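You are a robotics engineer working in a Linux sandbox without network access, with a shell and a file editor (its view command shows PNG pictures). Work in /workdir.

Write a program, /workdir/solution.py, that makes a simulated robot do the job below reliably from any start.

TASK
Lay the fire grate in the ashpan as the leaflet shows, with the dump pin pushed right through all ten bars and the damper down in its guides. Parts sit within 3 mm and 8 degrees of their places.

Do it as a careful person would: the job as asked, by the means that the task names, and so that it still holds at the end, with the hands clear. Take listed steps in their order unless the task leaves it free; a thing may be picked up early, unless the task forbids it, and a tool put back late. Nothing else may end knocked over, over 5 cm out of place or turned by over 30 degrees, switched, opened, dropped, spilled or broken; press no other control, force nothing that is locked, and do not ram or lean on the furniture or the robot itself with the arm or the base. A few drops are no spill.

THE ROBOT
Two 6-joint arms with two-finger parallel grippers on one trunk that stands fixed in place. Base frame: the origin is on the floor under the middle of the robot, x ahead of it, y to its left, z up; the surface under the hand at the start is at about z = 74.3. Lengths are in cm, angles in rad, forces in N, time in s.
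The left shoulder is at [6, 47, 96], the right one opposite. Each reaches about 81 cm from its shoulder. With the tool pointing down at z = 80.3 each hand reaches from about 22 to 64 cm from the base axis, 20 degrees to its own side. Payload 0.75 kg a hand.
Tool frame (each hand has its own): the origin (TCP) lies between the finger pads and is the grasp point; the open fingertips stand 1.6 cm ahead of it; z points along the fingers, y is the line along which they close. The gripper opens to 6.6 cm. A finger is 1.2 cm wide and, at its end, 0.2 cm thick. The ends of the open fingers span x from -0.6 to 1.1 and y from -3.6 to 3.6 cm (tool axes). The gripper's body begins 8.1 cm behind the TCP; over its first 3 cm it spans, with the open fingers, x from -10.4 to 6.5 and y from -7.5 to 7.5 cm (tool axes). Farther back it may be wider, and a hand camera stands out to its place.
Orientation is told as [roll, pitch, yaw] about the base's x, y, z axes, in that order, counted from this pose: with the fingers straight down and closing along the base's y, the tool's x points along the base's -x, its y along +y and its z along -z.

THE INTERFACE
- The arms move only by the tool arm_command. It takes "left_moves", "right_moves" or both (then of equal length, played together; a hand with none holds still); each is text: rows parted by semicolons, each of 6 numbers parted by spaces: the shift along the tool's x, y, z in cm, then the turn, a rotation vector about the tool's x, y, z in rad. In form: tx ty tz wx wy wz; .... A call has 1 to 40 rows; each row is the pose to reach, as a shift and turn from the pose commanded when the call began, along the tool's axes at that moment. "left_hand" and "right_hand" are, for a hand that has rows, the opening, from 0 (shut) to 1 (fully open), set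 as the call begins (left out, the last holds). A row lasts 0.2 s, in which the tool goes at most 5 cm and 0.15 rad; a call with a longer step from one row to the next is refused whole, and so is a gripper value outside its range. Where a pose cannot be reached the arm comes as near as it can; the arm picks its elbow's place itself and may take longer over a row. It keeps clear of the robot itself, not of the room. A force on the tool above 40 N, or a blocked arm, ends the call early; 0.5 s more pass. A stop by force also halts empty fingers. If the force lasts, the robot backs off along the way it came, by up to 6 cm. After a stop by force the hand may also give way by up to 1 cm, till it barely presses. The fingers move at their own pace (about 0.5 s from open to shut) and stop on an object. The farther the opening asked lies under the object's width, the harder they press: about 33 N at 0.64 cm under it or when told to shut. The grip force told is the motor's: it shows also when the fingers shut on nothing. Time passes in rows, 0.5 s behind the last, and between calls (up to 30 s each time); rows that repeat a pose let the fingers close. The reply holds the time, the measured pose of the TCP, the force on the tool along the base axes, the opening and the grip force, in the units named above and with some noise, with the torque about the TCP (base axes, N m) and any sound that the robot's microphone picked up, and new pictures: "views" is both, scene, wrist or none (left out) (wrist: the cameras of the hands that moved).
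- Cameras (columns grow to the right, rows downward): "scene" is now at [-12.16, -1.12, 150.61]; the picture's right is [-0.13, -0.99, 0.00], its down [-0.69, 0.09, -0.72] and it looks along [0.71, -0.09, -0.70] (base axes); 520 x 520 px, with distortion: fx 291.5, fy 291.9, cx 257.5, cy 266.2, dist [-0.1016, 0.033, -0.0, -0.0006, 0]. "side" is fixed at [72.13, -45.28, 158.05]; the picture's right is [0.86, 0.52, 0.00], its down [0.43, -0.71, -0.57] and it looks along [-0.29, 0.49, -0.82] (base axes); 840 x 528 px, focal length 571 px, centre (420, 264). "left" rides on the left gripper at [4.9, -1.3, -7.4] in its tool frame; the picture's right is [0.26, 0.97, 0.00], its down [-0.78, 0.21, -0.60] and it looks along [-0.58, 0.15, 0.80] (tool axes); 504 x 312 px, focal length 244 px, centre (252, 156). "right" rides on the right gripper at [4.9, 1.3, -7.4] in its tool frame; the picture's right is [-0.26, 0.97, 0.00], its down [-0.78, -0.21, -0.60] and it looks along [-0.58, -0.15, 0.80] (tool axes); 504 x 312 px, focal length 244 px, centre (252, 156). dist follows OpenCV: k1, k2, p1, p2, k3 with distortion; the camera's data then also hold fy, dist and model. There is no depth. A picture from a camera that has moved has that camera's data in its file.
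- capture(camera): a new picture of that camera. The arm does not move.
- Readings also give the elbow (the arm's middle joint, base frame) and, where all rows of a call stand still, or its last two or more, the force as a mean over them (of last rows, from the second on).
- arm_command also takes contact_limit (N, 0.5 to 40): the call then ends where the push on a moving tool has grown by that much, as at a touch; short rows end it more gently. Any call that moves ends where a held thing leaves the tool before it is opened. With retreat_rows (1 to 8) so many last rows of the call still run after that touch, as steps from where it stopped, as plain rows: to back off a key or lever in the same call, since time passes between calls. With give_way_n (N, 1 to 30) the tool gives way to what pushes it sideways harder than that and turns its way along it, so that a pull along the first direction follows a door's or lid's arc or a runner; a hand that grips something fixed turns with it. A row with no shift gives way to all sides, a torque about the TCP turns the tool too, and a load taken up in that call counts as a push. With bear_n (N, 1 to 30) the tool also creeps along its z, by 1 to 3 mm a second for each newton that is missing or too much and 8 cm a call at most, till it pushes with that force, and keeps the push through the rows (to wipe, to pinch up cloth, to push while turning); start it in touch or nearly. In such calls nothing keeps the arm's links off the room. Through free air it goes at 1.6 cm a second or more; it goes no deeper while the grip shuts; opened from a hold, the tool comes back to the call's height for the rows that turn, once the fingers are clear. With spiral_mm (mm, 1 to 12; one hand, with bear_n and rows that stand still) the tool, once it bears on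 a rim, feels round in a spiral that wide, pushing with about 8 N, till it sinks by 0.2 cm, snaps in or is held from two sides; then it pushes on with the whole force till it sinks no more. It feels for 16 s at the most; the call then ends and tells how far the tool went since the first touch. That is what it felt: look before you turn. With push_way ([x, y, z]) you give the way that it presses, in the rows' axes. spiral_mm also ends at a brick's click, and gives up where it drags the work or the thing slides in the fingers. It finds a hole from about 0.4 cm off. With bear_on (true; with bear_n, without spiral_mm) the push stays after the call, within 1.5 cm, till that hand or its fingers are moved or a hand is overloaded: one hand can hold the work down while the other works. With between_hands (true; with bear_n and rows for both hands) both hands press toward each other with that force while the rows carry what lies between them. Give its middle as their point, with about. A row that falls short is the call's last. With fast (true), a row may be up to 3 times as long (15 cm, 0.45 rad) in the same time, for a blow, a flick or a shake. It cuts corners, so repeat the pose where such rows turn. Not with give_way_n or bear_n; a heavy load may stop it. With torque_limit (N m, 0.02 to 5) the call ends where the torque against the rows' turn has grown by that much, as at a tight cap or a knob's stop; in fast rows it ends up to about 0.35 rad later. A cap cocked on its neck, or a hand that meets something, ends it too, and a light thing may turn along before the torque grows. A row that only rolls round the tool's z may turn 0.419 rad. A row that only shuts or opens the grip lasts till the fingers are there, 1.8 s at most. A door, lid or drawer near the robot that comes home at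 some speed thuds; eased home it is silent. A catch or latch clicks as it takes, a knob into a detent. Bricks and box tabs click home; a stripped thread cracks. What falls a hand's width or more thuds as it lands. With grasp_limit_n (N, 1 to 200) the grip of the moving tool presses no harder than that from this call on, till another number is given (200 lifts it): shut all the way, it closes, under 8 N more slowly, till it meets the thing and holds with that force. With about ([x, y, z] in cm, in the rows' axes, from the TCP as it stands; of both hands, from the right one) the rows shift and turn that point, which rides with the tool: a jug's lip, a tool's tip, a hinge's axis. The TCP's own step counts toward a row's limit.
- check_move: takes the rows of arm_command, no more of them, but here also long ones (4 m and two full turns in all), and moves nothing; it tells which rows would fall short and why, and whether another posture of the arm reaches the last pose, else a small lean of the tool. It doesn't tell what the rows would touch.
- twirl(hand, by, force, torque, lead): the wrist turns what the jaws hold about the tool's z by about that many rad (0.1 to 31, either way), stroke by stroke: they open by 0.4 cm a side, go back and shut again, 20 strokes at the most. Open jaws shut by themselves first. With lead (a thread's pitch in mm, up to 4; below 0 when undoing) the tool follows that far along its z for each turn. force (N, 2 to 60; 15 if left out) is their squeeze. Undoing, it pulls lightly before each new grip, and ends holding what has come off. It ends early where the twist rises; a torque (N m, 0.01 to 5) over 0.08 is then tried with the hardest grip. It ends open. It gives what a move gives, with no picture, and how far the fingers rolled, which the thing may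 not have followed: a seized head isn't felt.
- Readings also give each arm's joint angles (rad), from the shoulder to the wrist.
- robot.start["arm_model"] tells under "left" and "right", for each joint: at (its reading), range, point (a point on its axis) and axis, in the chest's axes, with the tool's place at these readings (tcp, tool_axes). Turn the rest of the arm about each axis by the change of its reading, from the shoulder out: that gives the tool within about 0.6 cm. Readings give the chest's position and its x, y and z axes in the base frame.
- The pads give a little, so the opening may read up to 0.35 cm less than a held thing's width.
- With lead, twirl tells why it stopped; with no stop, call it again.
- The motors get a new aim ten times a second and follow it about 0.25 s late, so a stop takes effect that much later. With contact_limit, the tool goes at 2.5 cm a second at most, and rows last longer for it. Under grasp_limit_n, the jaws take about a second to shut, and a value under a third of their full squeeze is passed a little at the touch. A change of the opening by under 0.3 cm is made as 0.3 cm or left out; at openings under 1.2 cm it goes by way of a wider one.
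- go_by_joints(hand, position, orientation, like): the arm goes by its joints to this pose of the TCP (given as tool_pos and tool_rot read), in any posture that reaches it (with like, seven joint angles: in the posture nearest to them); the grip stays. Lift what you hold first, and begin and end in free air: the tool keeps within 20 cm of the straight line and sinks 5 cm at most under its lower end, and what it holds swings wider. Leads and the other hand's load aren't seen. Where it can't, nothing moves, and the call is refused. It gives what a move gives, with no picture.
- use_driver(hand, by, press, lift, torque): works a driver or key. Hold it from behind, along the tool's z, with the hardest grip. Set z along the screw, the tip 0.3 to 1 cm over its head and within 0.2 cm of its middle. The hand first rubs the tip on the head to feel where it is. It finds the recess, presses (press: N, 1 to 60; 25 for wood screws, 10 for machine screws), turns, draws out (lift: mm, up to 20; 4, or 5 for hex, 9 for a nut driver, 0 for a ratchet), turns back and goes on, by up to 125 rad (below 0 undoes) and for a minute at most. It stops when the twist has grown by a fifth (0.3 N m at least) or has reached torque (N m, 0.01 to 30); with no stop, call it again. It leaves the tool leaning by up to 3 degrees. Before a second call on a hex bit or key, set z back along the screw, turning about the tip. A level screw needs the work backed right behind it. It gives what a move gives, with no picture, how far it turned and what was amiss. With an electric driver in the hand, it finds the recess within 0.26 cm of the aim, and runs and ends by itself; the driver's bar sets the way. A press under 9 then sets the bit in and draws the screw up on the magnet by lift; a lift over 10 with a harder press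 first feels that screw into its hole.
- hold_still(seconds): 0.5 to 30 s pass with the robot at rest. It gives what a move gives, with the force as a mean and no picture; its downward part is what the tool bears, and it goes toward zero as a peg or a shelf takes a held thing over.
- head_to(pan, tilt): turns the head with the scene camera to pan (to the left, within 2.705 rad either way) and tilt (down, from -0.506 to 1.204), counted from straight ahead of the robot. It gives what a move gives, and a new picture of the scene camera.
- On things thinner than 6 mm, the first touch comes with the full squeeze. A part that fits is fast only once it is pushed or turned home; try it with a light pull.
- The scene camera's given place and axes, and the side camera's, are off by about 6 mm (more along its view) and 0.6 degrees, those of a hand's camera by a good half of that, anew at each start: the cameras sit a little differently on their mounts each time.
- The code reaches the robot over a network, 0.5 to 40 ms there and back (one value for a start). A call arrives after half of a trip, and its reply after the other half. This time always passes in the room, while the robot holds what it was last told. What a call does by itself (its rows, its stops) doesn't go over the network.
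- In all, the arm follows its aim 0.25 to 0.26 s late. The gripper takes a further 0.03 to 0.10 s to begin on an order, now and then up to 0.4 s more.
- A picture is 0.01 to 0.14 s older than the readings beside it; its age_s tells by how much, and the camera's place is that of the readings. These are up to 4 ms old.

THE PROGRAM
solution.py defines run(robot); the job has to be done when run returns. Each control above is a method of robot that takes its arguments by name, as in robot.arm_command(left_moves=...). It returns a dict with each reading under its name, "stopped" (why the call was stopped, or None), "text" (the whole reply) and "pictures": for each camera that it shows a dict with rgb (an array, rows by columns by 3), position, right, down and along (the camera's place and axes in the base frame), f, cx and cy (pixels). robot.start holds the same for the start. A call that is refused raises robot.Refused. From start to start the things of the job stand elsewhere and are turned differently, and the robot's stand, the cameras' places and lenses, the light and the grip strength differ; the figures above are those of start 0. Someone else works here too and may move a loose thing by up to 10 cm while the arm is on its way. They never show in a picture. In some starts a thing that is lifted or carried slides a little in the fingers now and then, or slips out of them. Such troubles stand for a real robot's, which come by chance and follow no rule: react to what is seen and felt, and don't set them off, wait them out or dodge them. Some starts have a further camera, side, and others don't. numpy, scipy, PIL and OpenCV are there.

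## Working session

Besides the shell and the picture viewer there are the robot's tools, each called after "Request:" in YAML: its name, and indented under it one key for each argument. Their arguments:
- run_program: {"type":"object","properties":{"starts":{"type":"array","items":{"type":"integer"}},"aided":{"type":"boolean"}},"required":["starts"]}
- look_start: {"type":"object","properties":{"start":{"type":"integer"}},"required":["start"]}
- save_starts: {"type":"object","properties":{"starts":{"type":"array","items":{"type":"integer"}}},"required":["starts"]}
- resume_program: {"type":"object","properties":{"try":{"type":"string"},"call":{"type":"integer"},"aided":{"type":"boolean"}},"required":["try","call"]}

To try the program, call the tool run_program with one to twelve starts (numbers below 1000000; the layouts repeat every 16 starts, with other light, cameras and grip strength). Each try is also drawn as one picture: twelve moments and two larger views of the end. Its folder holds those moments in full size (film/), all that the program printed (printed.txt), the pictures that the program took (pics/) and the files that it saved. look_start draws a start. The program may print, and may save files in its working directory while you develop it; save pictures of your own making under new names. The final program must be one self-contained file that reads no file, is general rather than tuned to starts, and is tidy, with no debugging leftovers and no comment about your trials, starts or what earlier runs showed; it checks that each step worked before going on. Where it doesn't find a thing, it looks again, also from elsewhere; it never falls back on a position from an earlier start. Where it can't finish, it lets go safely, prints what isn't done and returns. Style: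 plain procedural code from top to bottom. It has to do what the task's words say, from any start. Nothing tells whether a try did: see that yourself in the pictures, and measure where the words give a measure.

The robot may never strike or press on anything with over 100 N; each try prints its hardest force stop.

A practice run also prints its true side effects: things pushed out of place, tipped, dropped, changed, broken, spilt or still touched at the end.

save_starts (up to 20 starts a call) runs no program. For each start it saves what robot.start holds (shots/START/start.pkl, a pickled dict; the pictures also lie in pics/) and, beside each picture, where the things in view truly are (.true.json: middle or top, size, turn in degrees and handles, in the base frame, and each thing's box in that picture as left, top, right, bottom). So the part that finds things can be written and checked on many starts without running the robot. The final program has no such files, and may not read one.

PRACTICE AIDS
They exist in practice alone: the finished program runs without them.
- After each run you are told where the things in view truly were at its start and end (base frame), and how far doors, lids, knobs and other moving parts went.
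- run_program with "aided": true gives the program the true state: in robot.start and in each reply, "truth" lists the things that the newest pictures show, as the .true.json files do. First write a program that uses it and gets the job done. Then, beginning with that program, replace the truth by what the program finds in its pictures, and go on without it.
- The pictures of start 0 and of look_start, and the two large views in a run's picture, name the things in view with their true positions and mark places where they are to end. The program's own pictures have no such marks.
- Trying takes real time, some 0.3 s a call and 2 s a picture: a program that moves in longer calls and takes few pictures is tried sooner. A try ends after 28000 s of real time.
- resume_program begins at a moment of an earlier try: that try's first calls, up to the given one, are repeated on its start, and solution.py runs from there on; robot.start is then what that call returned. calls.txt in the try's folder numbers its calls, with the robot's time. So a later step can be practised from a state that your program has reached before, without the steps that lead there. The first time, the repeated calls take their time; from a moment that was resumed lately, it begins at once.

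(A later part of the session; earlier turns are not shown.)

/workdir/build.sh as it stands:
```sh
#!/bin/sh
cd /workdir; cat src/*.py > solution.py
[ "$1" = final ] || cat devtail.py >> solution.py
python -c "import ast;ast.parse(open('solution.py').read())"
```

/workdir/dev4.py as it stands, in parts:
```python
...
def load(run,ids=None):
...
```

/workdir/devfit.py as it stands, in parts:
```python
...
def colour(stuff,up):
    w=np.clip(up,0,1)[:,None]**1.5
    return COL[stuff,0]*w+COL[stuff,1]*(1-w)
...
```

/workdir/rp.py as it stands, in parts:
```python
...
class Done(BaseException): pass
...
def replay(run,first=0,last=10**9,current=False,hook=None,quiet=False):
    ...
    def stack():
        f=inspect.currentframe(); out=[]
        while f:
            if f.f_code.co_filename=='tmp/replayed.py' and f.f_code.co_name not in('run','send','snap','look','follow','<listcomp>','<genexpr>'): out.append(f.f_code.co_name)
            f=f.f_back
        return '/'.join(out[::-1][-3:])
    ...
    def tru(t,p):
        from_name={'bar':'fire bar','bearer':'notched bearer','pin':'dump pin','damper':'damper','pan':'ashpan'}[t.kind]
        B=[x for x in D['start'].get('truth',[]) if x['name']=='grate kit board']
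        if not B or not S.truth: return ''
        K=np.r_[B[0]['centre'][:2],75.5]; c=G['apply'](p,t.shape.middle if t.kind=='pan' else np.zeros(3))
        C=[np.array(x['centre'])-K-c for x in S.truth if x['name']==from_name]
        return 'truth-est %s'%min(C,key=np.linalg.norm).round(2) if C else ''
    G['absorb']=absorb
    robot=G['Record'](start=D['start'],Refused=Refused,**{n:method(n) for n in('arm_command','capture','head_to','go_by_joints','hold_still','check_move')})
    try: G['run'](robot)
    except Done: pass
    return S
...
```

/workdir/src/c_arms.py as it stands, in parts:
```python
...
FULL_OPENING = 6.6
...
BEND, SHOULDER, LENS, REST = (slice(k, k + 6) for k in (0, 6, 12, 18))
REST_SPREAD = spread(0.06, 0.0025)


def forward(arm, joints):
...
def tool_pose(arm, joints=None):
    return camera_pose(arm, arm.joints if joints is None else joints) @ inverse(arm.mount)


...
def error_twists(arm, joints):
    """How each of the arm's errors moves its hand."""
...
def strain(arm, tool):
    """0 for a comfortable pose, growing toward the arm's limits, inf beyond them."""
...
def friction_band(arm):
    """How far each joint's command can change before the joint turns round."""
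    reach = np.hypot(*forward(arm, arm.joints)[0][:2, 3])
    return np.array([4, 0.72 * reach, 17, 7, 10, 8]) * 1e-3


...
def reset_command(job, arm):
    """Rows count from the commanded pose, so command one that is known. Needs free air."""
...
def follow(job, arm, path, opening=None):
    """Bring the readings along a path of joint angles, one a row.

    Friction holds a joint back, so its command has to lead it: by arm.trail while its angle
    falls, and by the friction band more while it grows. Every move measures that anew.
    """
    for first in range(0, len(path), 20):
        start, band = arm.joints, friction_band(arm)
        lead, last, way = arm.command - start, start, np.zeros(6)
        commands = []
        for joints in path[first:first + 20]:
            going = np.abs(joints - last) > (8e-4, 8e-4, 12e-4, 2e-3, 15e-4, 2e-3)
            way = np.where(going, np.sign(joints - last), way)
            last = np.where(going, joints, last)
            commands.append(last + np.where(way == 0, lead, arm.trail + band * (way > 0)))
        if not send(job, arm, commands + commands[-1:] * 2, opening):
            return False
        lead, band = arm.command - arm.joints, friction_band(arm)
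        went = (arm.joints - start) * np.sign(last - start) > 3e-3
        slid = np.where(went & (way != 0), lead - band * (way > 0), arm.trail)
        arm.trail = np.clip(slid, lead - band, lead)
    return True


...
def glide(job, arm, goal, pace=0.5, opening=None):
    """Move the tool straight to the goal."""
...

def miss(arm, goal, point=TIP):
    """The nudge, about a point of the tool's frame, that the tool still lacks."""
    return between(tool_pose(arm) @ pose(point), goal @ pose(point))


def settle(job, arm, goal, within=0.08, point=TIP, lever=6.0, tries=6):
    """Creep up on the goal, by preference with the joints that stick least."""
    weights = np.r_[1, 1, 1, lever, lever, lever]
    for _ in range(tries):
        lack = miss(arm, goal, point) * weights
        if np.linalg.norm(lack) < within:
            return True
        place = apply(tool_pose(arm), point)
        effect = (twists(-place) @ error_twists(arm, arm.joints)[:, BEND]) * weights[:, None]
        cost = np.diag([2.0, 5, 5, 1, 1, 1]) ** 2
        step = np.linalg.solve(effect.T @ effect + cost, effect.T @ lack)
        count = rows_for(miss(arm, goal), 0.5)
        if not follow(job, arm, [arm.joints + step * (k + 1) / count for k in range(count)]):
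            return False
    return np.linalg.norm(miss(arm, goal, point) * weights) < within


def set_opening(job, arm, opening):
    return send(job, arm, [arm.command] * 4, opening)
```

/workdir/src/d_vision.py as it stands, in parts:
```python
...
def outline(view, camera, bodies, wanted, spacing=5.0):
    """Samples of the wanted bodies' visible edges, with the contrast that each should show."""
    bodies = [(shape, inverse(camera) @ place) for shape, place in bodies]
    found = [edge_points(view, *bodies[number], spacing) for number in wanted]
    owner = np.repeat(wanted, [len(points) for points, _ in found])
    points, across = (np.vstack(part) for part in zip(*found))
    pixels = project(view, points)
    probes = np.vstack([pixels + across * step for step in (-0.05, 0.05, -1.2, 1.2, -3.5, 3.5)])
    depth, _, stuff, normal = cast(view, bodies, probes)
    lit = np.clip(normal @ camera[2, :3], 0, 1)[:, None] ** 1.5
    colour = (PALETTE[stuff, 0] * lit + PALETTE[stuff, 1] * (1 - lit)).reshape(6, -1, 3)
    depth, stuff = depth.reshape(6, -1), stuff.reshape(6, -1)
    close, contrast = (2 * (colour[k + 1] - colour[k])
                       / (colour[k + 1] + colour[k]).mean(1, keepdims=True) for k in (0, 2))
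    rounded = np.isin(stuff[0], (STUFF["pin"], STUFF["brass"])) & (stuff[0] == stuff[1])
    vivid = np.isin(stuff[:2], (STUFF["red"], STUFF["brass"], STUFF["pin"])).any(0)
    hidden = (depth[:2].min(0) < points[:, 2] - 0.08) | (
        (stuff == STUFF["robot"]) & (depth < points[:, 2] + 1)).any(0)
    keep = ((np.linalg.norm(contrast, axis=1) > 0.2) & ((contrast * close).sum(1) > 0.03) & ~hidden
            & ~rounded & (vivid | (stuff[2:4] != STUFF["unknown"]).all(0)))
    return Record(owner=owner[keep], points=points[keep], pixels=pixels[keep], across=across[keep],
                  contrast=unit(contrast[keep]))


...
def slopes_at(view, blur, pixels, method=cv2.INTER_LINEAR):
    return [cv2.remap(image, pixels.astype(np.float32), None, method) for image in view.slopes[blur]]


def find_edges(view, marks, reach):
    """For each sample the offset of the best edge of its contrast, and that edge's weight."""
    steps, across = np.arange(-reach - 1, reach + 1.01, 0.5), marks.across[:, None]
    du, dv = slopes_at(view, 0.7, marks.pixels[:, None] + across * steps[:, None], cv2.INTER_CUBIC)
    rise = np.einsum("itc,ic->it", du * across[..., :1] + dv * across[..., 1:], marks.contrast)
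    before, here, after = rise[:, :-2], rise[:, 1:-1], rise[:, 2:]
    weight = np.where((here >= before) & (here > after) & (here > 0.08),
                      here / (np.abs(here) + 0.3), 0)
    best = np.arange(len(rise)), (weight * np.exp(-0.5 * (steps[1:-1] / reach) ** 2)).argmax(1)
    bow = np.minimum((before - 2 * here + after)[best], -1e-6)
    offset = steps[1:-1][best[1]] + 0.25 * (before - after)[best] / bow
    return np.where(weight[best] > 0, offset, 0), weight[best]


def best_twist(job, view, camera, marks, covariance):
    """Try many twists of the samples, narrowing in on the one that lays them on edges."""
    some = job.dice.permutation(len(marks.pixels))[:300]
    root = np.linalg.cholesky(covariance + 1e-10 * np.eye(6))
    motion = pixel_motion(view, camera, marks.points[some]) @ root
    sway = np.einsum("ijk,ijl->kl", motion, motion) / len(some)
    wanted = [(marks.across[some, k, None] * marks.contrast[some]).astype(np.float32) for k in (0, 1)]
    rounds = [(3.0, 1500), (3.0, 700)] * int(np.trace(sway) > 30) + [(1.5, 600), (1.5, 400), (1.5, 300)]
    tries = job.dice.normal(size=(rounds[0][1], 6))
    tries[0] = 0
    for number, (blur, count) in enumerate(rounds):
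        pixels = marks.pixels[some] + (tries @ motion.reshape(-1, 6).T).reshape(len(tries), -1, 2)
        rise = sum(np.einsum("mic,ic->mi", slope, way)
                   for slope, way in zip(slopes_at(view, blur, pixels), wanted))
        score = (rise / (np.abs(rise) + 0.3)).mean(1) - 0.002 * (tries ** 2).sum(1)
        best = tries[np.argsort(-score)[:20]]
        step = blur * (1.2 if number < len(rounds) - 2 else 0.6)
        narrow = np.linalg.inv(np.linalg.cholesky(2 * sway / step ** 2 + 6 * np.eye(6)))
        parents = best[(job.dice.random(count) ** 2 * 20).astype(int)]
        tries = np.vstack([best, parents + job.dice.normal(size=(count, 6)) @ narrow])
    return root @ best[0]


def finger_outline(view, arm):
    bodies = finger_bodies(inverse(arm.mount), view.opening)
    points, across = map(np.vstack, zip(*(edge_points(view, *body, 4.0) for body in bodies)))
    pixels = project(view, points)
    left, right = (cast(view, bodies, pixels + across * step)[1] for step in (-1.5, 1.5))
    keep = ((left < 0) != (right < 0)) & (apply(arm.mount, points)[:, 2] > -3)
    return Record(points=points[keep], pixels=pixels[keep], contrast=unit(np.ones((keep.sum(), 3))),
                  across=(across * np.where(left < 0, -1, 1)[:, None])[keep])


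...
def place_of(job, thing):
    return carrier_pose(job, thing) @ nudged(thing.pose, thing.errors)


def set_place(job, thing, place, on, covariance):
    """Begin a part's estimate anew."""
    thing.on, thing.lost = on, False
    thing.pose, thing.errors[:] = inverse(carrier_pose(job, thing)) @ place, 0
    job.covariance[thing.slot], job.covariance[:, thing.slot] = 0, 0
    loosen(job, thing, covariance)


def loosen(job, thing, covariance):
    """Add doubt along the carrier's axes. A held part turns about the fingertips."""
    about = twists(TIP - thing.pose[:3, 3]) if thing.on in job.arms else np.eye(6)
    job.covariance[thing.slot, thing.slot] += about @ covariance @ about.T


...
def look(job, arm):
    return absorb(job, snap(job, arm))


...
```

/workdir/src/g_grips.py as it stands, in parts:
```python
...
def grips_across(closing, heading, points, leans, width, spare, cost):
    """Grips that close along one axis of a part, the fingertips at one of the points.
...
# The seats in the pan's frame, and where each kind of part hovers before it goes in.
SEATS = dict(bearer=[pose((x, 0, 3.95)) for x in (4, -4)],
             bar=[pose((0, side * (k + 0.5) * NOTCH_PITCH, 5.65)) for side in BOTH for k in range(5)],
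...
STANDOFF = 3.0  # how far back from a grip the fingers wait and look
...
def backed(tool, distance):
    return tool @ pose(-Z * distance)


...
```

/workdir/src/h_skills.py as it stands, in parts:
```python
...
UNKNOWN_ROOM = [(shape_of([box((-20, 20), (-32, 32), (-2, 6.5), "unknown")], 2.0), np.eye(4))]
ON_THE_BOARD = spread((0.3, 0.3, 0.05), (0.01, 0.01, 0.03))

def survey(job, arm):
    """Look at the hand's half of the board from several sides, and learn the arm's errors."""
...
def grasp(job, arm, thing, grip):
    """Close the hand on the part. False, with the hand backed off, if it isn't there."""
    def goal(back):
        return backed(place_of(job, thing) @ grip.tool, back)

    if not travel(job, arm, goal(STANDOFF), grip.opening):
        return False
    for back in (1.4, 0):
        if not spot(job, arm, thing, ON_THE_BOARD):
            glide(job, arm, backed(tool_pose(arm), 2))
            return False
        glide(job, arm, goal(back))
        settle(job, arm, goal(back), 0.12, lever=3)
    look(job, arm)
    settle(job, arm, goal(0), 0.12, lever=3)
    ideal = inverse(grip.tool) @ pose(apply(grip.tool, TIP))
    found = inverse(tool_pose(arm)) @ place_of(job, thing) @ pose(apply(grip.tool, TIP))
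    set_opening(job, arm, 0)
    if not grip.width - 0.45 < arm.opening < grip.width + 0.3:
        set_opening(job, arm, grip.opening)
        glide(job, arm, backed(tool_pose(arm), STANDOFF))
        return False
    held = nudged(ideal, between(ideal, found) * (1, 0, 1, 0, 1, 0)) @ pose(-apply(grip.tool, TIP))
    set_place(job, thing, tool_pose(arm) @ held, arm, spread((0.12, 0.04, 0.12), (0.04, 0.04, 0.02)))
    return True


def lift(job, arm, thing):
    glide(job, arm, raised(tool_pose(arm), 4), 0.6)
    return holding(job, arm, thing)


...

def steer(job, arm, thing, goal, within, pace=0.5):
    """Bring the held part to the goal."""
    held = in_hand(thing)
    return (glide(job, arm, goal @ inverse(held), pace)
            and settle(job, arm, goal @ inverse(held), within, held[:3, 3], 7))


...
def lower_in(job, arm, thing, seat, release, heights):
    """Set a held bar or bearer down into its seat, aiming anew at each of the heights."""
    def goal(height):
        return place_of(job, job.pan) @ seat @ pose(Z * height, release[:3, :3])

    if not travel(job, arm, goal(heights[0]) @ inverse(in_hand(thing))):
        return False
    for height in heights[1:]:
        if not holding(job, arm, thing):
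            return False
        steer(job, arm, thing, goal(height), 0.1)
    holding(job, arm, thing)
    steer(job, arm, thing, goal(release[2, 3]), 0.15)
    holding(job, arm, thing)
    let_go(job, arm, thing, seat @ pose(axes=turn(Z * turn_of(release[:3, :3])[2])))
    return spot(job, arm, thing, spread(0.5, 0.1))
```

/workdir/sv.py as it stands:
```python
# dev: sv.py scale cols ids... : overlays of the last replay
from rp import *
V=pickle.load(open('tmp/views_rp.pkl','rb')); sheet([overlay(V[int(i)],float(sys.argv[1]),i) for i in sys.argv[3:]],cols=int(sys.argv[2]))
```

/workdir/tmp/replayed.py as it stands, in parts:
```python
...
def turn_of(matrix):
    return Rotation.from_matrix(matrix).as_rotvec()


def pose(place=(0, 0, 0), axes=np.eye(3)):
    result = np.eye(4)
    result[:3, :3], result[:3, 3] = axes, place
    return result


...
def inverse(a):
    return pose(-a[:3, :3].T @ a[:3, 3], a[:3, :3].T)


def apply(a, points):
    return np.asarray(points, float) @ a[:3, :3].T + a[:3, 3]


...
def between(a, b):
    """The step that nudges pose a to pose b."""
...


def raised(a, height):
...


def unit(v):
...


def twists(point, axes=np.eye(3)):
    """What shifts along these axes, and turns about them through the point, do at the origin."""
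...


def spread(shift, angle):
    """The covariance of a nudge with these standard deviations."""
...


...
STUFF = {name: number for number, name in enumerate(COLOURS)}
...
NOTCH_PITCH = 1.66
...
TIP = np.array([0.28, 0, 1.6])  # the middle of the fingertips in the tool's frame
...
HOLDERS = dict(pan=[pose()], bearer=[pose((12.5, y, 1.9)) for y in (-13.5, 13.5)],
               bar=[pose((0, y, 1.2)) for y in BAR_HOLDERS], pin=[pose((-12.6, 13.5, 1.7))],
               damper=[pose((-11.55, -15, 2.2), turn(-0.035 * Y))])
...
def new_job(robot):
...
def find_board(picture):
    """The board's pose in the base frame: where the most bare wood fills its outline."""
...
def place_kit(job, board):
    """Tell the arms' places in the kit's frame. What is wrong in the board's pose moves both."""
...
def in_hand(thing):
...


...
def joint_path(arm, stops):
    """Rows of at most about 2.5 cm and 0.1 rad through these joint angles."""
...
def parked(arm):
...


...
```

```bash
cd /workdir && python - <<'EOF'
s=open('src/c_arms.py').read()
a=s.index('def miss('); b=s.index('def set_opening')
s=s[:a]+'''def miss(arm, goal, point=TIP):
    """The nudge, about a point of the tool's frame, that the tool still lacks."""
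    return between(tool_pose(arm) @ pose(point), goal @ pose(point))


def settle(job, arm, goal, frame, tolerance, tries=6):
    """Creep until a frame that rides on the tool stands at the goal, within tolerances along the
    goal's axes. Each step uses only the joints that will gain more than they scatter."""
    scale = np.kron(np.eye(2), goal[:3, :3].T) / np.array(tolerance)[:, None]
    for left in range(tries, -1, -1):
        here = tool_pose(arm) @ frame
        lack = scale @ between(here, goal)
        if np.abs(lack).max() < 1 or not left:
            break
        effect = scale @ twists(-here[:3, 3]) @ error_twists(arm, arm.joints)[:, BEND]
        ahead = arm.command - arm.joints - arm.trail
        best = np.inf, None
        for used in list(product((0, 1), repeat=6))[1:]:
            some = effect * used
            step = np.linalg.solve(some.T @ some + 400 * np.eye(6), some.T @ lack)
            slack = np.where(step > 0, friction_band(arm) - ahead, ahead).clip(0)
            scatter = SCATTER + slack * (0.2, 0.08, 0.25, 0.25, 0.3, 0.25)
            left_over = np.sum((lack - some @ step) ** 2) + np.sum((some * scatter) ** 2)
            best = min(best, (left_over, step), key=lambda pair: pair[0])
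        count = int(np.ceil(np.abs(best[1]).max() / 0.03))
        if not follow(job, arm, [arm.joints + best[1] * (k + 1) / count for k in range(count)]):
            return False
    return np.abs(lack).max() < 1.5


'''+s[b:]
s=s.replace('''REST_SPREAD = spread(0.06, 0.0025)
''','''REST_SPREAD = spread(0.06, 0.0025)
SCATTER = np.array([0.8, 1.5, 2, 2, 2, 2]) * 1e-3  # how far a joint misses a small step
''')
s=s.replace("return np.array([4, 0.72 * reach, 17, 7, 10, 8]) * 1e-3","return np.array([4, 0.7 * reach, 14, 6, 8, 7]) * 1e-3")
s=s.replace("going = np.abs(joints - last) > (8e-4, 8e-4, 12e-4, 2e-3, 15e-4, 2e-3)","going = np.abs(joints - last) > SCATTER * 0.7")
open('src/c_arms.py','w').write(s)

s=open('src/d_vision.py').read()
s=s.replace('''    return Record(owner=owner[keep], points=points[keep], pixels=pixels[keep], across=across[keep],
                  contrast=unit(contrast[keep]))''','''    shaded = colour[2:4] * np.where(stuff[2:4] == STUFF["board"], 0.4, 1)[..., None]
    unsure = (np.isin(stuff[2:4], (STUFF["bar"], STUFF["pan"], STUFF["bearer"], STUFF["pin"]))
              & (lit.reshape(6, -1)[2:4] > 0.3)).any(0)
    second = np.where(unsure[:, None], shaded[1] - shaded[0], contrast)
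    return Record(owner=owner[keep], points=points[keep], pixels=pixels[keep], across=across[keep],
                  contrast=unit(np.stack([contrast, second], 1)[keep]))''')
s=s.replace('''"""Samples of the wanted bodies' visible edges, with the contrast that each should show."""''','''"""Samples of the wanted bodies' visible edges, with the contrast that each should show
    where the board is lit, and where it lies in shadow."""''')
s=s.replace('''    rise = np.einsum("itc,ic->it", du * across[..., :1] + dv * across[..., 1:], marks.contrast)
''','''    rise = ((du * across[..., :1] + dv * across[..., 1:]) @ marks.contrast.transpose(0, 2, 1)).max(2)
''')
s=s.replace('''    wanted = [(marks.across[some, k, None] * marks.contrast[some]).astype(np.float32) for k in (0, 1)]
''','''    across = marks.across[some, None].astype(np.float32)
    contrast = marks.contrast[some].transpose(0, 2, 1).astype(np.float32)
''')
s=s.replace('''        pixels = marks.pixels[some] + (tries @ motion.reshape(-1, 6).T).reshape(len(tries), -1, 2)
        rise = sum(np.einsum("mic,ic->mi", slope, way)
                   for slope, way in zip(slopes_at(view, blur, pixels), wanted))
        score = (rise / (np.abs(rise) + 0.3)).mean(1) - 0.002 * (tries ** 2).sum(1)
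''','''        du, dv = slopes_at(view, blur, marks.pixels[some, None] + tries @ motion.transpose(0, 2, 1))
        rise = (du * across[..., :1] + dv * across[..., 1:]) @ contrast
        rise = np.maximum(rise[..., 0], rise[..., 1])
        score = (rise / (np.abs(rise) + 0.3)).mean(0) - 0.002 * (tries ** 2).sum(1)
''')
s=s.replace("contrast=unit(np.ones((keep.sum(), 3))),\n                  across=(across * np.where(left < 0, -1, 1)[:, None])[keep])","\n                  across=(across * np.where(left < 0, -1, 1)[:, None])[keep],\n                  contrast=unit(np.ones((keep.sum(), 2, 3))))").replace("pixels=pixels[keep], \n","pixels=pixels[keep],\n")
open('src/d_vision.py','w').write(s)

s=open('src/h_skills.py').read()
s=s.replace('''        glide(job, arm, goal(back))
        settle(job, arm, goal(back), 0.12, lever=3)
    look(job, arm)
    settle(job, arm, goal(0), 0.12, lever=3)
    ideal = inverse(grip.tool) @ pose(apply(grip.tool, TIP))
    found = inverse(tool_pose(arm)) @ place_of(job, thing) @ pose(apply(grip.tool, TIP))
    set_opening(job, arm, 0)
''','''        glide(job, arm, goal(back))
        settle(job, arm, goal(back) @ pose(TIP), pose(TIP),
               (0.12 + 0.1 * back, 0.12, 0.12 + 0.2 * back, 0.03, 0.05, 0.02))
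    set_opening(job, arm, 0)
    ideal = inverse(grip.tool) @ pose(apply(grip.tool, TIP))
    found = inverse(tool_pose(arm)) @ place_of(job, thing) @ pose(apply(grip.tool, TIP))
''')
s=s.replace('''def steer(job, arm, thing, goal, within, pace=0.5):
    """Bring the held part to the goal."""
    held = in_hand(thing)
    return (glide(job, arm, goal @ inverse(held), pace)
            and settle(job, arm, goal @ inverse(held), within, held[:3, 3], 7))
''','''def steer(job, arm, thing, goal, tolerance, pace=0.5):
    """Bring the held part to the goal."""
    return (glide(job, arm, goal @ inverse(in_hand(thing)), pace)
            and settle(job, arm, goal, in_hand(thing), tolerance))
''')
s=s.replace("steer(job, arm, thing, goal(height), 0.1)","steer(job, arm, thing, goal(height), AIM[thing.kind])").replace("steer(job, arm, thing, goal(release[2, 3]), 0.15)","steer(job, arm, thing, goal(release[2, 3]), AIM[thing.kind] * 1.5)")
s=s.replace('''ON_THE_BOARD =''','''AIM = dict(bearer=np.array([0.07, 0.15, 0.2, 0.02, 0.04, 0.01]),
           bar=np.array([0.15, 0.1, 0.2, 0.04, 0.025, 0.02]))
ON_THE_BOARD =''')
open('src/h_skills.py','w').write(s)
s=open('src/g_grips.py').read()
s=s.replace("pose((x, 0, 3.95))","pose((x, 0, 4.07))")
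open('src/g_grips.py','w').write(s)
EOF
cat > src/z_run.py <<'EOF'
def run(robot):
    job = new_job(robot)
    place_kit(job, find_board(robot.head_to(pan=0, tilt=0.9)["pictures"]["scene"]))
    for arm in job.arms:
        reset_command(job, arm)
    for arm in job.arms:
        follow(job, arm, joint_path(arm, [arm.joints, parked(arm)]), FULL_OPENING)
    arm = job.arms[0]
    survey(job, arm)
    thing = job.things[1]
    W = 2 * NOTCH_PITCH + 0.7
    def teeth(x, z, lean): return grips_across(Y, -Z, [(X * x + Z * z, 0)], [-lean], W, 0.65, 0)[1]
    for name, grip in [("0 .9 30", teeth(0, .9, 30)), (".3 .9 30", teeth(.3, .9, 30)), (".6 .7 30", teeth(.6, .7, 30)), ("-.25 .95 30", teeth(-.25, .95, 30)), ("0 .8 20", teeth(0, .8, 20)),
                       ("0 .95 45", teeth(0, .95, 45)), (".35 .85 45", teeth(.35, .85, 45)), (".9 .4 45", teeth(.9, .4, 45)), ("face", grips_across(X, -Z, [(-0.1 * Z, 0)], [30], 0.6, 1.6, 1)[0])]:
        start = place_of(job, thing)
        if strain(arm, start @ grip.tool) == np.inf:
            print(name, "far"); continue
        if not grasp(job, arm, thing, grip):
            print(name, "no grasp"); continue
        tip = lambda: apply(inverse(in_hand(thing)), TIP)
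        a = tip()
        loosen(job, thing, spread((0.4, 0.03, 0.4), (0.05, 0.1, 0.03))); look(job, arm); b = tip()
        lift(job, arm, thing); loosen(job, thing, spread((0.4, 0.03, 0.4), (0.05, 0.1, 0.03))); look(job, arm); c = tip()
        robot.hold_still(seconds=8); look(job, arm); d = tip()
        print(name, "closed", a, b, "lifted", c, "later", d, arm.opening, turn_of(in_hand(thing)[:3, :3] @ grip.tool[:3, :3]))
        home = HOLDERS["bearer"][0]
        steer(job, arm, thing, raised(home, 1.5), AIM["bearer"] * 0.8); look(job, arm)
        steer(job, arm, thing, raised(home, 1.3), AIM["bearer"] * 0.8)
        steer(job, arm, thing, raised(home, 0.05), AIM["bearer"] * 2)
        set_opening(job, arm, grip.opening)
        set_place(job, thing, home, None, spread(0.12, 0.02))
        glide(job, arm, backed(tool_pose(arm), STANDOFF), 0.6)
        look(job, arm)
EOF
./build.sh; python t2.py 29 3 14 | grep -v '^ *\[' | cut -c1-170
```

```text
start 29
right mount [-0.037 -0.01  -0.5    0.002 -0.004  0.   ] 0.99 0.13
4 True 524 0.88 [-0.263  0.658  0.076  0.017  0.008  0.005] 96 98 - - 94 - 100 96 - - - - - - 72 0.18
5 True 793 0.93 [ 0.082 -0.114  0.078  0.001  0.003  0.   ] 89 92 - 100 100 100 100 97 - - - - - - 83 0.19
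7 True 733 0.92 [ 0.077  0.035 -0.034  0.004  0.003 -0.002] 92 - - 100 - - 93 100 - - - - - 91 82 0.21
8 True 909 0.9 [-0.117 -0.068  0.02  -0.001 -0.     0.002] 92 84 83 97 96 98 97 96 - - - - - - 84 0.26
12 True 883 0.89 [ 0.045 -0.015 -0.025  0.     0.    -0.002] 90 86 63 97 91 - - - - - 100 100 - - 93 0.2
left mount [ 0.122 -0.249 -0.27   0.001 -0.002 -0.002] 1.0 0.13
14 True 574 0.96 [-0.54  -0.431  0.12  -0.021 -0.024 -0.049] 96 - 100 - - - - - - 97 - 100 100 100 - 0.2
15 True 837 0.93 [-0.012  0.204 -0.138 -0.004 -0.001 -0.001] 90 - 94 - - - - - 100 100 100 100 100 98 - 0.2
17 True 815 0.93 [ 0.011  0.021 -0.03   0.003  0.001  0.   ] 94 - - - - - - - 100 - - 100 98 97 78 0.23
18 True 898 0.89 [-0.089  0.005  0.029  0.     0.001 -0.003] 91 83 81 - - - - - 100 89 100 100 100 70 - 0.29
22 True 924 0.91 [ 0.1    0.032 -0.047  0.    -0.001  0.004] 91 83 91 - - 100 100 - 100 94 - - - 58 - 0.21
start 3
right mount [-1.025 -0.483  1.214  0.     0.001  0.004] 1.0 0.16
4 True 543 0.81 [-1.572  0.12  -0.006 -0.01   0.004 -0.028] - 95 - 96 100 100 93 100 - - - - - - !13 0.26
5 True 797 0.84 [ 0.133 -0.023 -0.004 -0.001 -0.001  0.001] 88 96 - 100 100 97 100 98 - - - - - - !10 0.3
7 True 668 0.81 [ 0.112  0.031 -0.048 -0.005 -0.001 -0.001] 91 - - 100 96 - - 86 - - - - - 97 !14 0.4
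8 True 934 0.87 [-0.084 -0.003  0.03  -0.001  0.001  0.001] 92 85 87 100 100 98 95 97 - - - - - - !16 0.51
12 True 968 0.82 [ 0.    -0.021 -0.011 -0.002 -0.     0.001] 89 75 69 96 81 - - - - - 100 93 - - !23 0.39
left mount [ 0.074 -0.295 -0.287 -0.002 -0.     0.   ] 1.0 0.15
14 True 494 0.87 [-0.222 -0.372  0.187 -0.017  0.004  0.041] 96 - 97 - - - - - - - - 100 !10 98 - 0.26
15 True 815 0.87 [-0.     0.054 -0.055 -0.001 -0.002 -0.   ] 92 - 92 - - - - - 97 100 93 97 !4 96 - 0.34
17 True 781 0.79 [ 0.116 -0.091 -0.024  0.    -0.002  0.   ] 92 - - - - - - - 100 100 - - !9 88 !15 0.4
18 True 888 0.85 [-0.011 -0.074 -0.007  0.003  0.001 -0.   ] 90 84 83 - - - - - 100 90 98 97 !8 91 - 0.5
22 True 907 0.89 [ 0.057  0.019 -0.019 -0.    -0.001  0.001] 91 84 82 - - 96 100 - 100 88 - - - 73 - 0.22
start 14
right mount [-0.343  0.004  0.267  0.002 -0.003  0.002] 0.99 0.13
4 True 540 0.84 [-1.862  0.637  0.019  0.025  0.025  0.026] 94 96 - !19 97 95 100 100 - - - - - - 77 0.26
5 True 820 0.9 [ 0.172 -0.174  0.106  0.001  0.003  0.001] 87 96 - !35 100 100 100 97 - - - - - 93 86 0.35
7 True 705 0.89 [ 0.064 -0.046 -0.028  0.002  0.    -0.002] 92 - - !23 - - 92 100 - - - - - 94 86 0.44
8 True 919 0.83 [-0.086 -0.052  0.02  -0.001 -0.001  0.   ] 92 83 80 !26 100 97 95 97 - - - - - - 77 0.51
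12 True 934 0.8 [ 0.025 -0.03   0.012  0.001 -0.001 -0.002] 88 80 60 !12 100 - - - - - 100 100 - - 96 0.4
left mount [-0.255  0.215  0.489 -0.003 -0.001 -0.002] 1.0 0.16
14 True 566 0.91 [-1.346  0.547  0.162 -0.009  0.052 -0.037] 96 - 98 - - - - - 100 97 100 92 100 93 - 0.2
15 True 803 0.93 [ 0.322  0.268  0.01  -0.005  0.001 -0.005] 82 - 89 - - - - - 100 100 100 93 100 97 - 0.22
17 True 687 0.92 [ 0.092 -0.014 -0.039 -0.004 -0.     0.001] 93 - - - - - - - 100 - - 93 94 95 - 0.43
18 True 952 0.89 [-0.047  0.028  0.043  0.002  0.001 -0.   ] 90 85 83 - - - - - 97 98 100 93 96 74 - 0.53
22 True 990 0.88 [ 0.012  0.084  0.034 -0.    -0.    -0.001] 86 76 89 - - 100 100 - 100 93 - - - 51 92 0.45
```

Request:
run_program:
  starts: [13]
  aided: true

```text
start 13: the program ran to its end; ended at 219 s after 140 calls; force stops 0; side effects: none; picture: runs/009_start13/film.png
truly, at the start (base frame, cm): notched bearer middle [58.5, 13.5, 77.4], turned -90.0 degrees; notched bearer middle [58.5, -13.5, 77.4], turned -90.0 degrees; fire bar middle [46.0, 12.8, 76.7], turned -90.0 degrees; fire bar middle [46.0, 15.7, 76.7], turned -90.0 degrees; fire bar middle [46.0, 18.6, 76.7], turned -90.0 degrees; fire bar middle [46.0, 21.5, 76.7], turned -90.0 degrees; fire bar middle [46.0, 24.4, 76.7], turned -90.0 degrees; fire bar middle [46.0, -12.8, 76.7], turned -90.0 degrees; fire bar middle [46.0, -15.7, 76.7], turned -90.0 degrees; fire bar middle [46.0, -18.6, 76.7], turned -90.0 degrees; fire bar middle [46.0, -21.5, 76.7], turned -90.0 degrees; fire bar middle [46.0, -24.4, 76.7], turned -90.0 degrees; damper middle [33.4, -15.0, 77.7], turned -90.0 degrees; dump pin middle [33.4, 13.5, 77.2], turned 0.0 degrees; ashpan middle [45.6, 0.0, 79.0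], turned -90.0 degrees; grate kit board middle [46.0, 0.0, 75.9], turned -90.0 degrees
truly, at the end (base frame, cm): notched bearer middle [58.5, 13.5, 77.4], turned -90.0 degrees; notched bearer middle [61.4, -13.5, 75.8], turned -90.0 degrees; fire bar middle [46.0, 12.8, 76.7], turned -90.0 degrees; fire bar middle [46.0, 15.7, 76.7], turned -90.0 degrees; fire bar middle [46.0, 18.6, 76.7], turned -90.0 degrees; fire bar middle [46.0, 21.5, 76.7], turned -90.0 degrees; fire bar middle [46.0, 24.4, 76.7], turned -90.0 degrees; fire bar middle [46.0, -12.8, 76.7], turned -90.0 degrees; fire bar middle [46.0, -15.7, 76.7], turned -90.0 degrees; fire bar middle [46.0, -18.6, 76.7], turned -90.0 degrees; fire bar middle [46.0, -21.5, 76.7], turned -90.0 degrees; fire bar middle [46.0, -24.4, 76.7], turned -90.0 degrees; damper middle [33.4, -15.0, 77.6], turned -90.0 degrees; dump pin middle [33.4, 13.5, 77.2], turned 0.0 degrees; ashpan middle [45.6, 0.0, 79.0], turned -90.0 degrees; grate kit board middle [46.0, 0.0, 75.9], turned -90.0 degrees
0 .9 30 closed [ 0.212 -0.     0.882] [ 0.229 -0.016  0.875] lifted [ 0.281 -0.01   1.574] later [ 0.279 -0.009  1.576] 4.04 [ 0.004 -0.127 -0.002]
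.3 .9 30 closed [ 0.395 -0.     1.025] [ 0.364 -0.013  1.008] lifted [ 0.347 -0.012  1.009] later [ 0.356 -0.008  1.009] 4.08 [-0.001 -0.119  0.005]
.6 .7 30 closed [ 0.617 -0.     0.863] [ 0.57  -0.003  0.88 ] lifted [ 0.57  -0.017  0.846] later [ 0.571 -0.023  0.844] 4.12 [-0.008 -0.146 -0.001]
-.25 .95 30 closed [-0.115 -0.     0.847] [-0.159 -0.007  0.864] lifted [-0.198 -0.007  0.91 ] later [-0.193 -0.006  0.912] 4.08 [-0.003 -0.065  0.004]
0 .8 20 no grasp
0 .95 45 no grasp
.35 .85 45 no grasp
.9 .4 45 no grasp
face no grasp
```

```bash
cd /workdir && sed -i "s/ for n in('arm_command','capture','head_to','go_by_joints','hold_still','check_move')})/ for n in('arm_command','capture','head_to','go_by_joints','hold_still','check_move')})/" rp.py && python rp.py 009_start13 15 112 | cut -c1-200 | grep -v "^ *moved"
```

```text
15 r grasp/travel/go_to 15 tip [ 10.69 -13.69   5.35] miss [0.3  0.18 0.03] [ -2   6 -10   2  -7  -8] o 4.72  
16 r grasp/spot LOOK 16  [0.01 0.01 0.03] 1:72/365
17 r grasp/glide 4 tip [ 11.82 -13.41   4.07] miss [-0.04 -0.09 -0.05] [  2   0   3 -13   3  12] o 4.72  
18 r grasp/spot LOOK 18  [-0.   -0.   -0.02] 1:69/369
19 r grasp/glide 3 tip [ 12.61 -13.49   2.78] miss [-0.13 -0.01  0.05] [-1 -4  3 10  2 -5] o 4.72  
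20 r grasp open 0 -> 4.12 force 29.2  
21 r  LOOK 21  [ 0.   -0.01 -0.01] 1:66/354
      held bearer 1 at [ 12.472 -13.51    1.917  -0.002  -0.005  -0.001] change [ 0.01   0.017 -0.014 -0.001 -0.002  0.001] truth-est [ 0.03  0.01 -0.02]
22 r lift/glide 7 tip [ 12.47 -13.64   6.04] miss [0.22 0.11 0.76] [  1 -13   6 -11 -10  10] o 4.04  
23 r lift/holding/spot LOOK 23 NOT TAKEN [-0. -0. -0.] !1:23/310
      held bearer 1 at [ 12.231 -13.631   5.166  -0.011   0.014  -0.001] change [0. 0. 0. 0. 0. 0.] truth-est [ 0.17 -0.07 -0.77]
23 r lift/holding/spot LOOK 23  [-0.01  0.    0.01] 1:71/391
      held bearer 1 at [ 12.371 -13.652   4.45   -0.017  -0.118   0.   ] change [ 0.229 -0.013  0.702  0.005 -0.131 -0.004] truth-est [ 0.03 -0.05 -0.05]
24 r  LOOK 24  [-0.    0.01  0.  ] 1:72/390
      held bearer 1 at [ 12.37  -13.644   4.45   -0.018  -0.119   0.   ] change [-0.    -0.     0.002 -0.    -0.001  0.   ] truth-est [ 0.03 -0.06  0.05]
26 r  LOOK 26  [-0. -0. -0.] 1:70/393
      held bearer 1 at [ 12.374 -13.646   4.448  -0.018  -0.119   0.   ] change [-0.002 -0.002  0.003 -0.    -0.001 -0.   ] truth-est [0.23 0.15 0.55]
0 .9 30 closed [ 0.212 -0.     0.882] [ 0.229 -0.016  0.875] lifted [ 0.281 -0.01   1.574] later [ 0.279 -0.009  1.576] 4.04 [ 0.004 -0.127 -0.002]
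27 r steer/glide 3 tip [ 12.79 -13.51   5.22] miss [-0.01 -0.   -0.24] [ -1   9 -11   5   9  -5] o 4.04  
28 r steer/settle 1 tip [ 12.8  -13.52   5.21] miss [-0.05 -0.02 -0.19] [0 3 0 0 0 0] o 4.04  
29 r steer/settle 1 tip [ 12.73 -13.6    4.87] miss [0.03 0.05 0.13] [ 1 -2 -1 -1  0  0] o 4.04  
30 r  LOOK 30  [ 0.01  0.01 -0.01] 1:77/422
      held bearer 1 at [ 12.451 -13.586   3.295  -0.     -0.001  -0.001] change [ 0.01  -0.003 -0.008  0.001  0.001  0.   ] truth-est [ 0.05 -0.01  0.01]
31 r steer/glide 1 tip [ 12.76 -13.61   4.74] miss [0.03 0.1  0.04] [ 0  2 -5  4  2 -4] o 4.04  
32 r steer/glide 3 tip [ 12.92 -13.47   3.64] miss [-0.13 -0.04 -0.12] [ 1 -3 10 -1 -6  1] o 4.04  
33 r  open 4.67 -> 4.64 force 0.0  
34 r glide 5 tip [ 12.23 -13.39   7.1 ] miss [-0.48 -0.1  -0.72] [ 3  4 12  2  2  0] o 4.64  
35 r  LOOK 35  [ 0.02 -0.    0.03] 1:77/318
36 r grasp/travel/go_to 4 tip [ 11.31 -13.29   5.59] miss [ 0.01 -0.18 -0.17] [-1  0  8 -7 -6  6] o 4.64  
37 r grasp/spot LOOK 37  [ 0.01 -0.01 -0.01] 1:79/380
38 r grasp/glide 4 tip [ 12.   -13.5    3.89] miss [0.11 0.04 0.14] [ -1   1  -8   6   5 -11] o 4.64  
39 r grasp/spot LOOK 39  [-0.   -0.01 -0.03] 1:72/377
40 r grasp/glide 3 tip [ 12.87 -13.39   2.95] miss [-0.07 -0.08 -0.12] [0 0 3 1 0 7] o 4.64  
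41 r grasp open 0 -> 4.12 force 28.5  
42 r  LOOK 42  [-0.01 -0.01 -0.03] 1:69/374
      held bearer 1 at [ 12.522 -13.383   1.909  -0.002   0.002  -0.001] change [-0.033  0.017 -0.002  0.001  0.003  0.006] truth-est [-0.02 -0.02 -0.01]
43 r lift/glide 7 tip [ 12.51 -13.6    6.19] miss [0.37 0.21 0.74] [  1  -4 -13  -7   2   3] o 4.08  
44 r lift/holding/spot LOOK 44 NOT TAKEN [-0. -0. -0.] !1:40/326
      held bearer 1 at [ 12.131 -13.591   5.191  -0.007   0.019  -0.001] change [0. 0. 0. 0. 0. 0.] truth-est [ 0.17 -0.01  0.01]
44 r lift/holding/spot LOOK 44  [0.   0.   0.02] 1:72/330
      held bearer 1 at [ 12.283 -13.588   5.17   -0.007  -0.114  -0.001] change [-0.112  0.003  0.106 -0.001 -0.133  0.001] truth-est [ 0.02 -0.01  0.03]
45 r  LOOK 45  [-0.    0.01  0.  ] 1:73/332
      held bearer 1 at [ 12.284 -13.584   5.172  -0.007  -0.114  -0.001] change [-0.002 -0.002  0.004  0.     0.    -0.   ] truth-est [ 0.02 -0.02  0.03]
47 r  LOOK 47  [-0. -0. -0.] 1:72/321
      held bearer 1 at [ 12.267 -13.588   5.173  -0.007  -0.106   0.   ] change [ 0.015 -0.005 -0.009 -0.001  0.008 -0.001] truth-est [0.23 0.09 0.63]
.3 .9 30 closed [0.395 0.    1.025] [ 0.364 -0.013  1.008] lifted [ 0.347 -0.012  1.009] later [ 0.356 -0.008  1.009] 4.08 [-0.001 -0.119  0.005]
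48 r steer/glide 4 tip [ 13.12 -13.53   4.65] miss [-0.27  0.02 -0.24] [ 2 -3 13  2 -6  1] o 4.08  
49 r steer/settle 1 tip [ 13.02 -13.5    4.51] miss [-0.16 -0.01 -0.11] [ 0  0  1  6  4 -6] o 4.08  
50 r steer/settle 1 tip [ 12.74 -13.62   4.32] miss [0.13 0.11 0.13] [ 0 -1 -2  1 -5 -3] o 4.08  
51 r steer/settle 1 tip [ 12.74 -13.58   4.32] miss [0.12 0.06 0.17] [ 0  1 -7 -2  3  4] o 4.08  
52 r steer/settle 1 tip [ 12.92 -13.45   4.62] miss [-0.07 -0.05 -0.13] [ 0 -3 10 -2 -8  4] o 4.08  
53 r steer/settle 1 tip [ 12.97 -13.36   4.53] miss [-0.1  -0.12 -0.14] [ 0  4 -5  2 11 -1] o 4.08  
54 r steer/settle 1 tip [ 12.97 -13.4    4.49] miss [-0.11 -0.08 -0.01] [ 0  0 -1  1  9 -7] o 4.08  
55 r  LOOK 55  [0.02 0.01 0.01] 1:74/394
      held bearer 1 at [ 12.624 -13.382   3.509   0.004   0.004  -0.004] change [-0.    -0.003 -0.012  0.002 -0.002  0.001] truth-est [-0.02 -0.02 -0.01]
56 r steer/glide 1 tip [ 12.74 -13.66   4.11] miss [0.12 0.16 0.09] [ 0  1 -3  3 -5 -1] o 4.08  
57 r steer/settle 1 tip [ 12.73 -13.61   4.13] miss [0.14 0.08 0.03] [ 0  1 -1 -2 -7  0] o 4.08  
58 r steer/settle 1 tip [ 12.9  -13.41   4.22] miss [-0.05 -0.07 -0.04] [ 0  1 -1 -1  5  0] o 4.08  
59 r steer/glide 3 tip [ 12.91 -13.37   2.98] miss [-0.05 -0.14 -0.04] [-2  1 -3  4  9 -7] o 4.08  
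60 r  open 4.67 -> 4.72 force 0.0  
61 r glide 5 tip [ 11.57 -13.43   5.91] miss [ 0.14  0.06 -0.16] [ -1   2   3  -1 -13   4] o 4.72  
62 r  LOOK 62  [ 0.02 -0.02  0.01] 1:83/371
63 r grasp/travel/go_to 4 tip [ 11.66 -13.25   5.28] miss [-0.01 -0.11 -0.05] [-1 -1  3 -1 -1 -1] o 4.72  
64 r grasp/spot LOOK 64  [ 0.   -0.   -0.01] 1:76/388
65 r grasp/glide 4 tip [ 12.39 -13.45   3.88] miss [ 0.06  0.08 -0.04] [ 1  4 -7  0  3  6] o 4.72  
66 r grasp/spot LOOK 66  [ 0.01  0.   -0.01] 1:65/402
67 r grasp/glide 3 tip [ 13.26 -13.36   2.88] miss [-0.12 -0.01 -0.26] [ 2  2  4 -5 -2 11] o 4.68  
68 r grasp/settle 1 tip [ 13.41 -13.26   2.88] miss [-0.25 -0.1  -0.26] [ 2 -1  9 -2  1  1] o 4.64  
69 r grasp/settle 1 tip [ 13.27 -13.28   2.81] miss [-0.16 -0.09 -0.1 ] [ 0  0  1  6  7 -4] o 4.64  
70 r grasp/settle 1 tip [ 13.23 -13.28   2.79] miss [-0.05 -0.11 -0.17] [ 1  3  0 -7  5  9] o 4.64  
71 r grasp/settle 1 tip [ 13.07 -13.31   2.78] miss [ 0.08 -0.07 -0.15] [ -3   1   4   2 -10  -6] o 4.64  
72 r grasp/settle 1 tip [ 13.06 -13.3    2.78] miss [ 0.04 -0.1  -0.14] [ 0  3  0 -7  0  4] o 4.64  
73 r grasp/settle 1 tip [ 13.13 -13.32   2.79] miss [-0.02 -0.08 -0.15] [ 0  1  2 -2 -1  1] o 4.64  
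74 r grasp open 0 -> 4.12 force 28.6  
75 r  LOOK 75  [ 0.01 -0.01 -0.04] 1:68/346
      held bearer 1 at [ 12.565 -13.322   1.89   -0.003   0.036  -0.003] change [-0.014  0.004  0.003 -0.007  0.038 -0.002] truth-est [0.03 0.02 0.01]
76 r lift/glide 7 tip [ 12.85 -13.61   5.12] miss [0.32 0.29 1.64] [  1 -25  -1  -4  -1  -1] o 4.12  
77 r lift/holding/spot LOOK 77 NOT TAKEN [-0. -0. -0.] !1:41/354
      held bearer 1 at [ 12.224 -13.621   4.272  -0.016   0.059  -0.007] change [0. 0. 0. 0. 0. 0.] truth-est [ 0.18  0.02 -0.07]
77 r lift/holding/spot LOOK 77  [-0.01  0.   -0.  ] 1:67/371
      held bearer 1 at [ 12.365 -13.607   4.212  -0.016  -0.114  -0.005] change [-0.104  0.013  0.122 -0.002 -0.173  0.001] truth-est [ 0.03  0.01 -0.01]
78 r  LOOK 78  [-0.    0.01 -0.  ] 1:67/363
      held bearer 1 at [ 12.363 -13.6     4.21   -0.017  -0.114  -0.005] change [-0.001  0.003  0.002  0.     0.     0.   ] truth-est [0.04 0.   0.09]
80 r  LOOK 80  [-0. -0. -0.] 1:66/363
      held bearer 1 at [ 12.363 -13.595   4.21   -0.017  -0.115  -0.005] change [-0.001  0.005 -0.     0.    -0.001 -0.   ] truth-est [ 0.14 -0.01  0.59]
.6 .7 30 closed [0.617 0.    0.863] [ 0.57  -0.003  0.88 ] lifted [ 0.57  -0.017  0.846] later [ 0.571 -0.023  0.844] 4.12 [-0.008 -0.146 -0.001]
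81 r steer/glide 2 tip [ 13.14 -13.65   4.59] miss [-0.06  0.13 -0.34] [ -1  12 -15  12   9  -6] o 4.12  
82 r steer/settle 1 tip [ 13.14 -13.53   4.28] miss [-0.08 -0.01 -0.03] [ 0 -5 12 -1 -9  3] o 4.12  
83 r steer/settle 1 tip [ 13.05 -13.46   4.3 ] miss [ 0.04 -0.   -0.04] [ 0 -1  4 -2 -6 -3] o 4.12  
84 r  LOOK 84  [ 0.01  0.03 -0.01] 1:75/398
      held bearer 1 at [ 12.469 -13.412   3.452   0.003   0.003  -0.004] change [ 0.011 -0.005 -0.006 -0.    -0.     0.   ] truth-est [ 0.03 -0.09 -0.05]
85 r steer/glide 1 tip [ 13.07 -13.59   3.87] miss [0.01 0.07 0.18] [ 1  1 -7 -1  7  4] o 4.12  
86 r steer/settle 1 tip [ 13.06 -13.61   3.88] miss [ 0.    0.01 -0.01] [ 0 -2  5  0 -6  4] o 4.12  
87 r steer/settle 1 tip [ 13.16 -13.74   3.81] miss [-0.06  0.17  0.09] [ 0 -2  0  8 -2 -7] o 4.12  
88 r steer/settle 1 tip [ 13.09 -13.58   3.78] miss [-0.    0.08  0.05] [ 2  0 -1 -3  0  2] o 4.12  
89 r steer/settle 1 tip [ 13.12 -13.39   3.79] miss [-0.04 -0.1   0.05] [ 0 -1 -1 -1  7  1] o 4.12  
90 r steer/settle 1 tip [ 13.08 -13.45   3.76] miss [-0.01  0.    0.01] [ 0  0 -2  1  2 -2] o 4.12  
91 r steer/settle 1 tip [ 13.08 -13.45   3.75] miss [0.   0.   0.01] [0 0 0 0 0 1] o 4.12  
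92 r steer/glide 2 tip [ 13.06 -13.59   2.79] miss [0.02 0.07 0.01] [ 0  3 -7  2  5 -1] o 4.12  
93 r  open 4.67 -> 4.68 force 0.1  
94 r glide 5 tip [ 12.03 -13.46   5.8 ] miss [-0.06 -0.12 -0.19] [  1  -3  13 -10  -9   8] o 4.72  
95 r  LOOK 95  [ 0.01 -0.    0.03] 1:79/369
96 r grasp/travel/go_to 4 tip [ 10.48 -13.65   5.51] miss [ 0.28  0.08 -0.05] [ -1  10 -18   1   7  -7] o 4.72  
97 r grasp/spot LOOK 97  [ 0.02  0.02 -0.02] 1:73/339
98 r grasp/glide 4 tip [ 11.71 -13.51   4.13] miss [-0.16 -0.07 -0.05] [  3  -4  12 -11  -5  20] o 4.72  
99 r grasp/spot LOOK 99  [ 0.01 -0.01 -0.02] 1:69/364
100 r grasp/glide 3 tip [ 12.11 -13.68   2.6 ] miss [0.13 0.09 0.26] [ -1   0 -11   9   8 -14] o 4.72  
101 r grasp/settle 1 tip [ 12.27 -13.6    2.75] miss [0.   0.04 0.08] [ 1 -1 -1  0  0  1] o 4.72  
102 r grasp open 0 -> 4.08 force 29.3  
103 r  LOOK 103  [ 0.    0.   -0.01] 1:67/269
      held bearer 1 at [ 12.556 -13.575   1.89   -0.004  -0.012  -0.003] change [-0.038  0.007  0.041  0.001 -0.01   0.003] truth-est [ 0.04 -0.03  0.01]
104 r lift/glide 7 tip [ 12.19 -13.72   6.17] miss [0.19 0.14 0.59] [ 1 -8 -1 -8 -3  0] o 4.08  
105 r lift/holding/spot LOOK 105  [-0.    0.    0.02] 1:76/256
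      held bearer 1 at [ 12.399 -13.719   5.335  -0.006  -0.036  -0.009] change [-0.056 -0.     0.017  0.    -0.038 -0.   ] truth-est [ 0.    0.02 -0.03]
106 r  LOOK 106  [-0.    0.    0.01] 1:76/257
      held bearer 1 at [ 12.436 -13.712   5.298  -0.003  -0.064  -0.008] change [-0.013  0.003  0.058 -0.004 -0.028  0.001] truth-est [-0.04  0.01  0.  ]
108 r  LOOK 108  [-0. -0. -0.] 1:55/261
      held bearer 1 at [ 12.43  -13.712   5.294  -0.003  -0.062  -0.009] change [ 0.007 -0.001 -0.001 -0.     0.002  0.001] truth-est [0.17 0.11 0.61]
-.25 .95 30 closed [-0.115 -0.     0.847] [-0.159 -0.007  0.864] lifted [-0.198 -0.007  0.91 ] later [-0.193 -0.006  0.912] 4.08 [-0.003 -0.065  0.004]
109 r steer/glide 4 tip [ 12.31 -13.39   4.63] miss [-0.01 -0.12 -0.32] [-3  5  0  4 -1 -4] o 4.08  
110 r steer/settle 1 tip [ 12.41 -13.56   4.29] miss [-0.11  0.04  0.04] [ 1 -6 10 -2 -8  5] o 4.08  
111 r steer/settle 1 tip [ 12.29 -13.44   4.25] miss [ 0.03 -0.04 -0.  ] [ 0  0  0 -3  0 10] o 4.08  
112 r  LOOK 112  [ 0.01 -0.01 -0.03] 1:71/334
      held bearer 1 at [ 12.48  -13.444   3.312  -0.004   0.008   0.007] change [ 0.004 -0.001 -0.01   0.001  0.002 -0.   ] truth-est [ 0.02 -0.06 -0.01]
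```

```bash
cd /workdir && python rp.py 009_start13 112 126 | cut -c1-200 | tail -n +5; python sv.py 1.5 2 112 $(python -c "
import pickle;V=pickle.load(open('tmp/views_rp.pkl','rb'));print(*[k for k in V if k>112][:3])")
```

```text
112 r  LOOK 112  [ 0.01 -0.01 -0.03] 1:71/334
      held bearer 1 at [ 12.48  -13.444   3.312  -0.004   0.008   0.007] change [ 0.004 -0.001 -0.01   0.001  0.002 -0.   ] truth-est [ 0.02 -0.06 -0.01]
113 r steer/glide 1 tip [ 12.57 -13.48   4.28] miss [-0.25 -0.03 -0.18] [ 1 -3 10  5 -3 -5] o 4.08  
114 r steer/settle 1 tip [ 12.36 -13.66   3.97] miss [-0.05  0.1   0.12] [ 0 -6  8  4 -9 -7] o 4.08  
115 r steer/settle 1 tip [ 12.22 -13.56   4.12] miss [0.08 0.02 0.01] [ 0  2 -4 -1  1  1] o 4.08  
116 r steer/settle 1 tip [ 12.28 -13.41   4.2 ] miss [ 0.01 -0.07 -0.05] [  1   7 -14   0  18   1] o 4.08  
117 r steer/settle 1 tip [ 12.34 -13.53   4.22] miss [-0.02  0.02 -0.05] [-1  1 -1  6  1 -5] o 4.08  
118 r steer/glide 3 tip [ 12.46 -13.62   3.96] miss [-0.15  0.12 -1.11] [  0  20  -3   7 -11  -7] o 4.08  
119 r steer/settle 1 tip [ 12.83 -13.59   3.9 ] miss [-0.53  0.08 -1.01] [ 4 13  4  8  1 -2] o 4.08  
120 r steer/settle 1 tip [ 11.94 -13.21   1.76] miss [ 0.4  -0.28  1.05] [ -5 -18   2  -7   5   5] o 0.0 ('STOP', 'stopped in row 3 (right hand): the held thing left the tool; the commanded pose is no
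121 r  open 4.67 -> 4.64 force 0.1  
122 r glide 5 tip [ 10.59 -13.28   4.14] miss [0.08 0.05 0.34] [ 1 -5 -1 -3  2  3] o 4.64  
123 r  LOOK 123 NOT TAKEN [-0. -0. -0.] 0:81/32 !1:3/215
124 r grasp/travel/go_to 3 tip [ 11.39 -13.43   5.55] miss [ 0.08 -0.07 -0.03] [ 0  2 -1 -4  0  3] o 4.64  
125 r grasp/spot LOOK 125 NOT TAKEN [-0. -0. -0.] !1:10/332
125 r grasp/spot LOOK 125 NOT TAKEN [-0. -0. -0.] !1:10/363
126 r grasp/glide 4 tip [ 10.8  -13.45   7.42] miss [-0.09  0.01  0.01] [ 1 -5 10 -2 -7  5] o 4.64  
0 .8 20 no grasp
```

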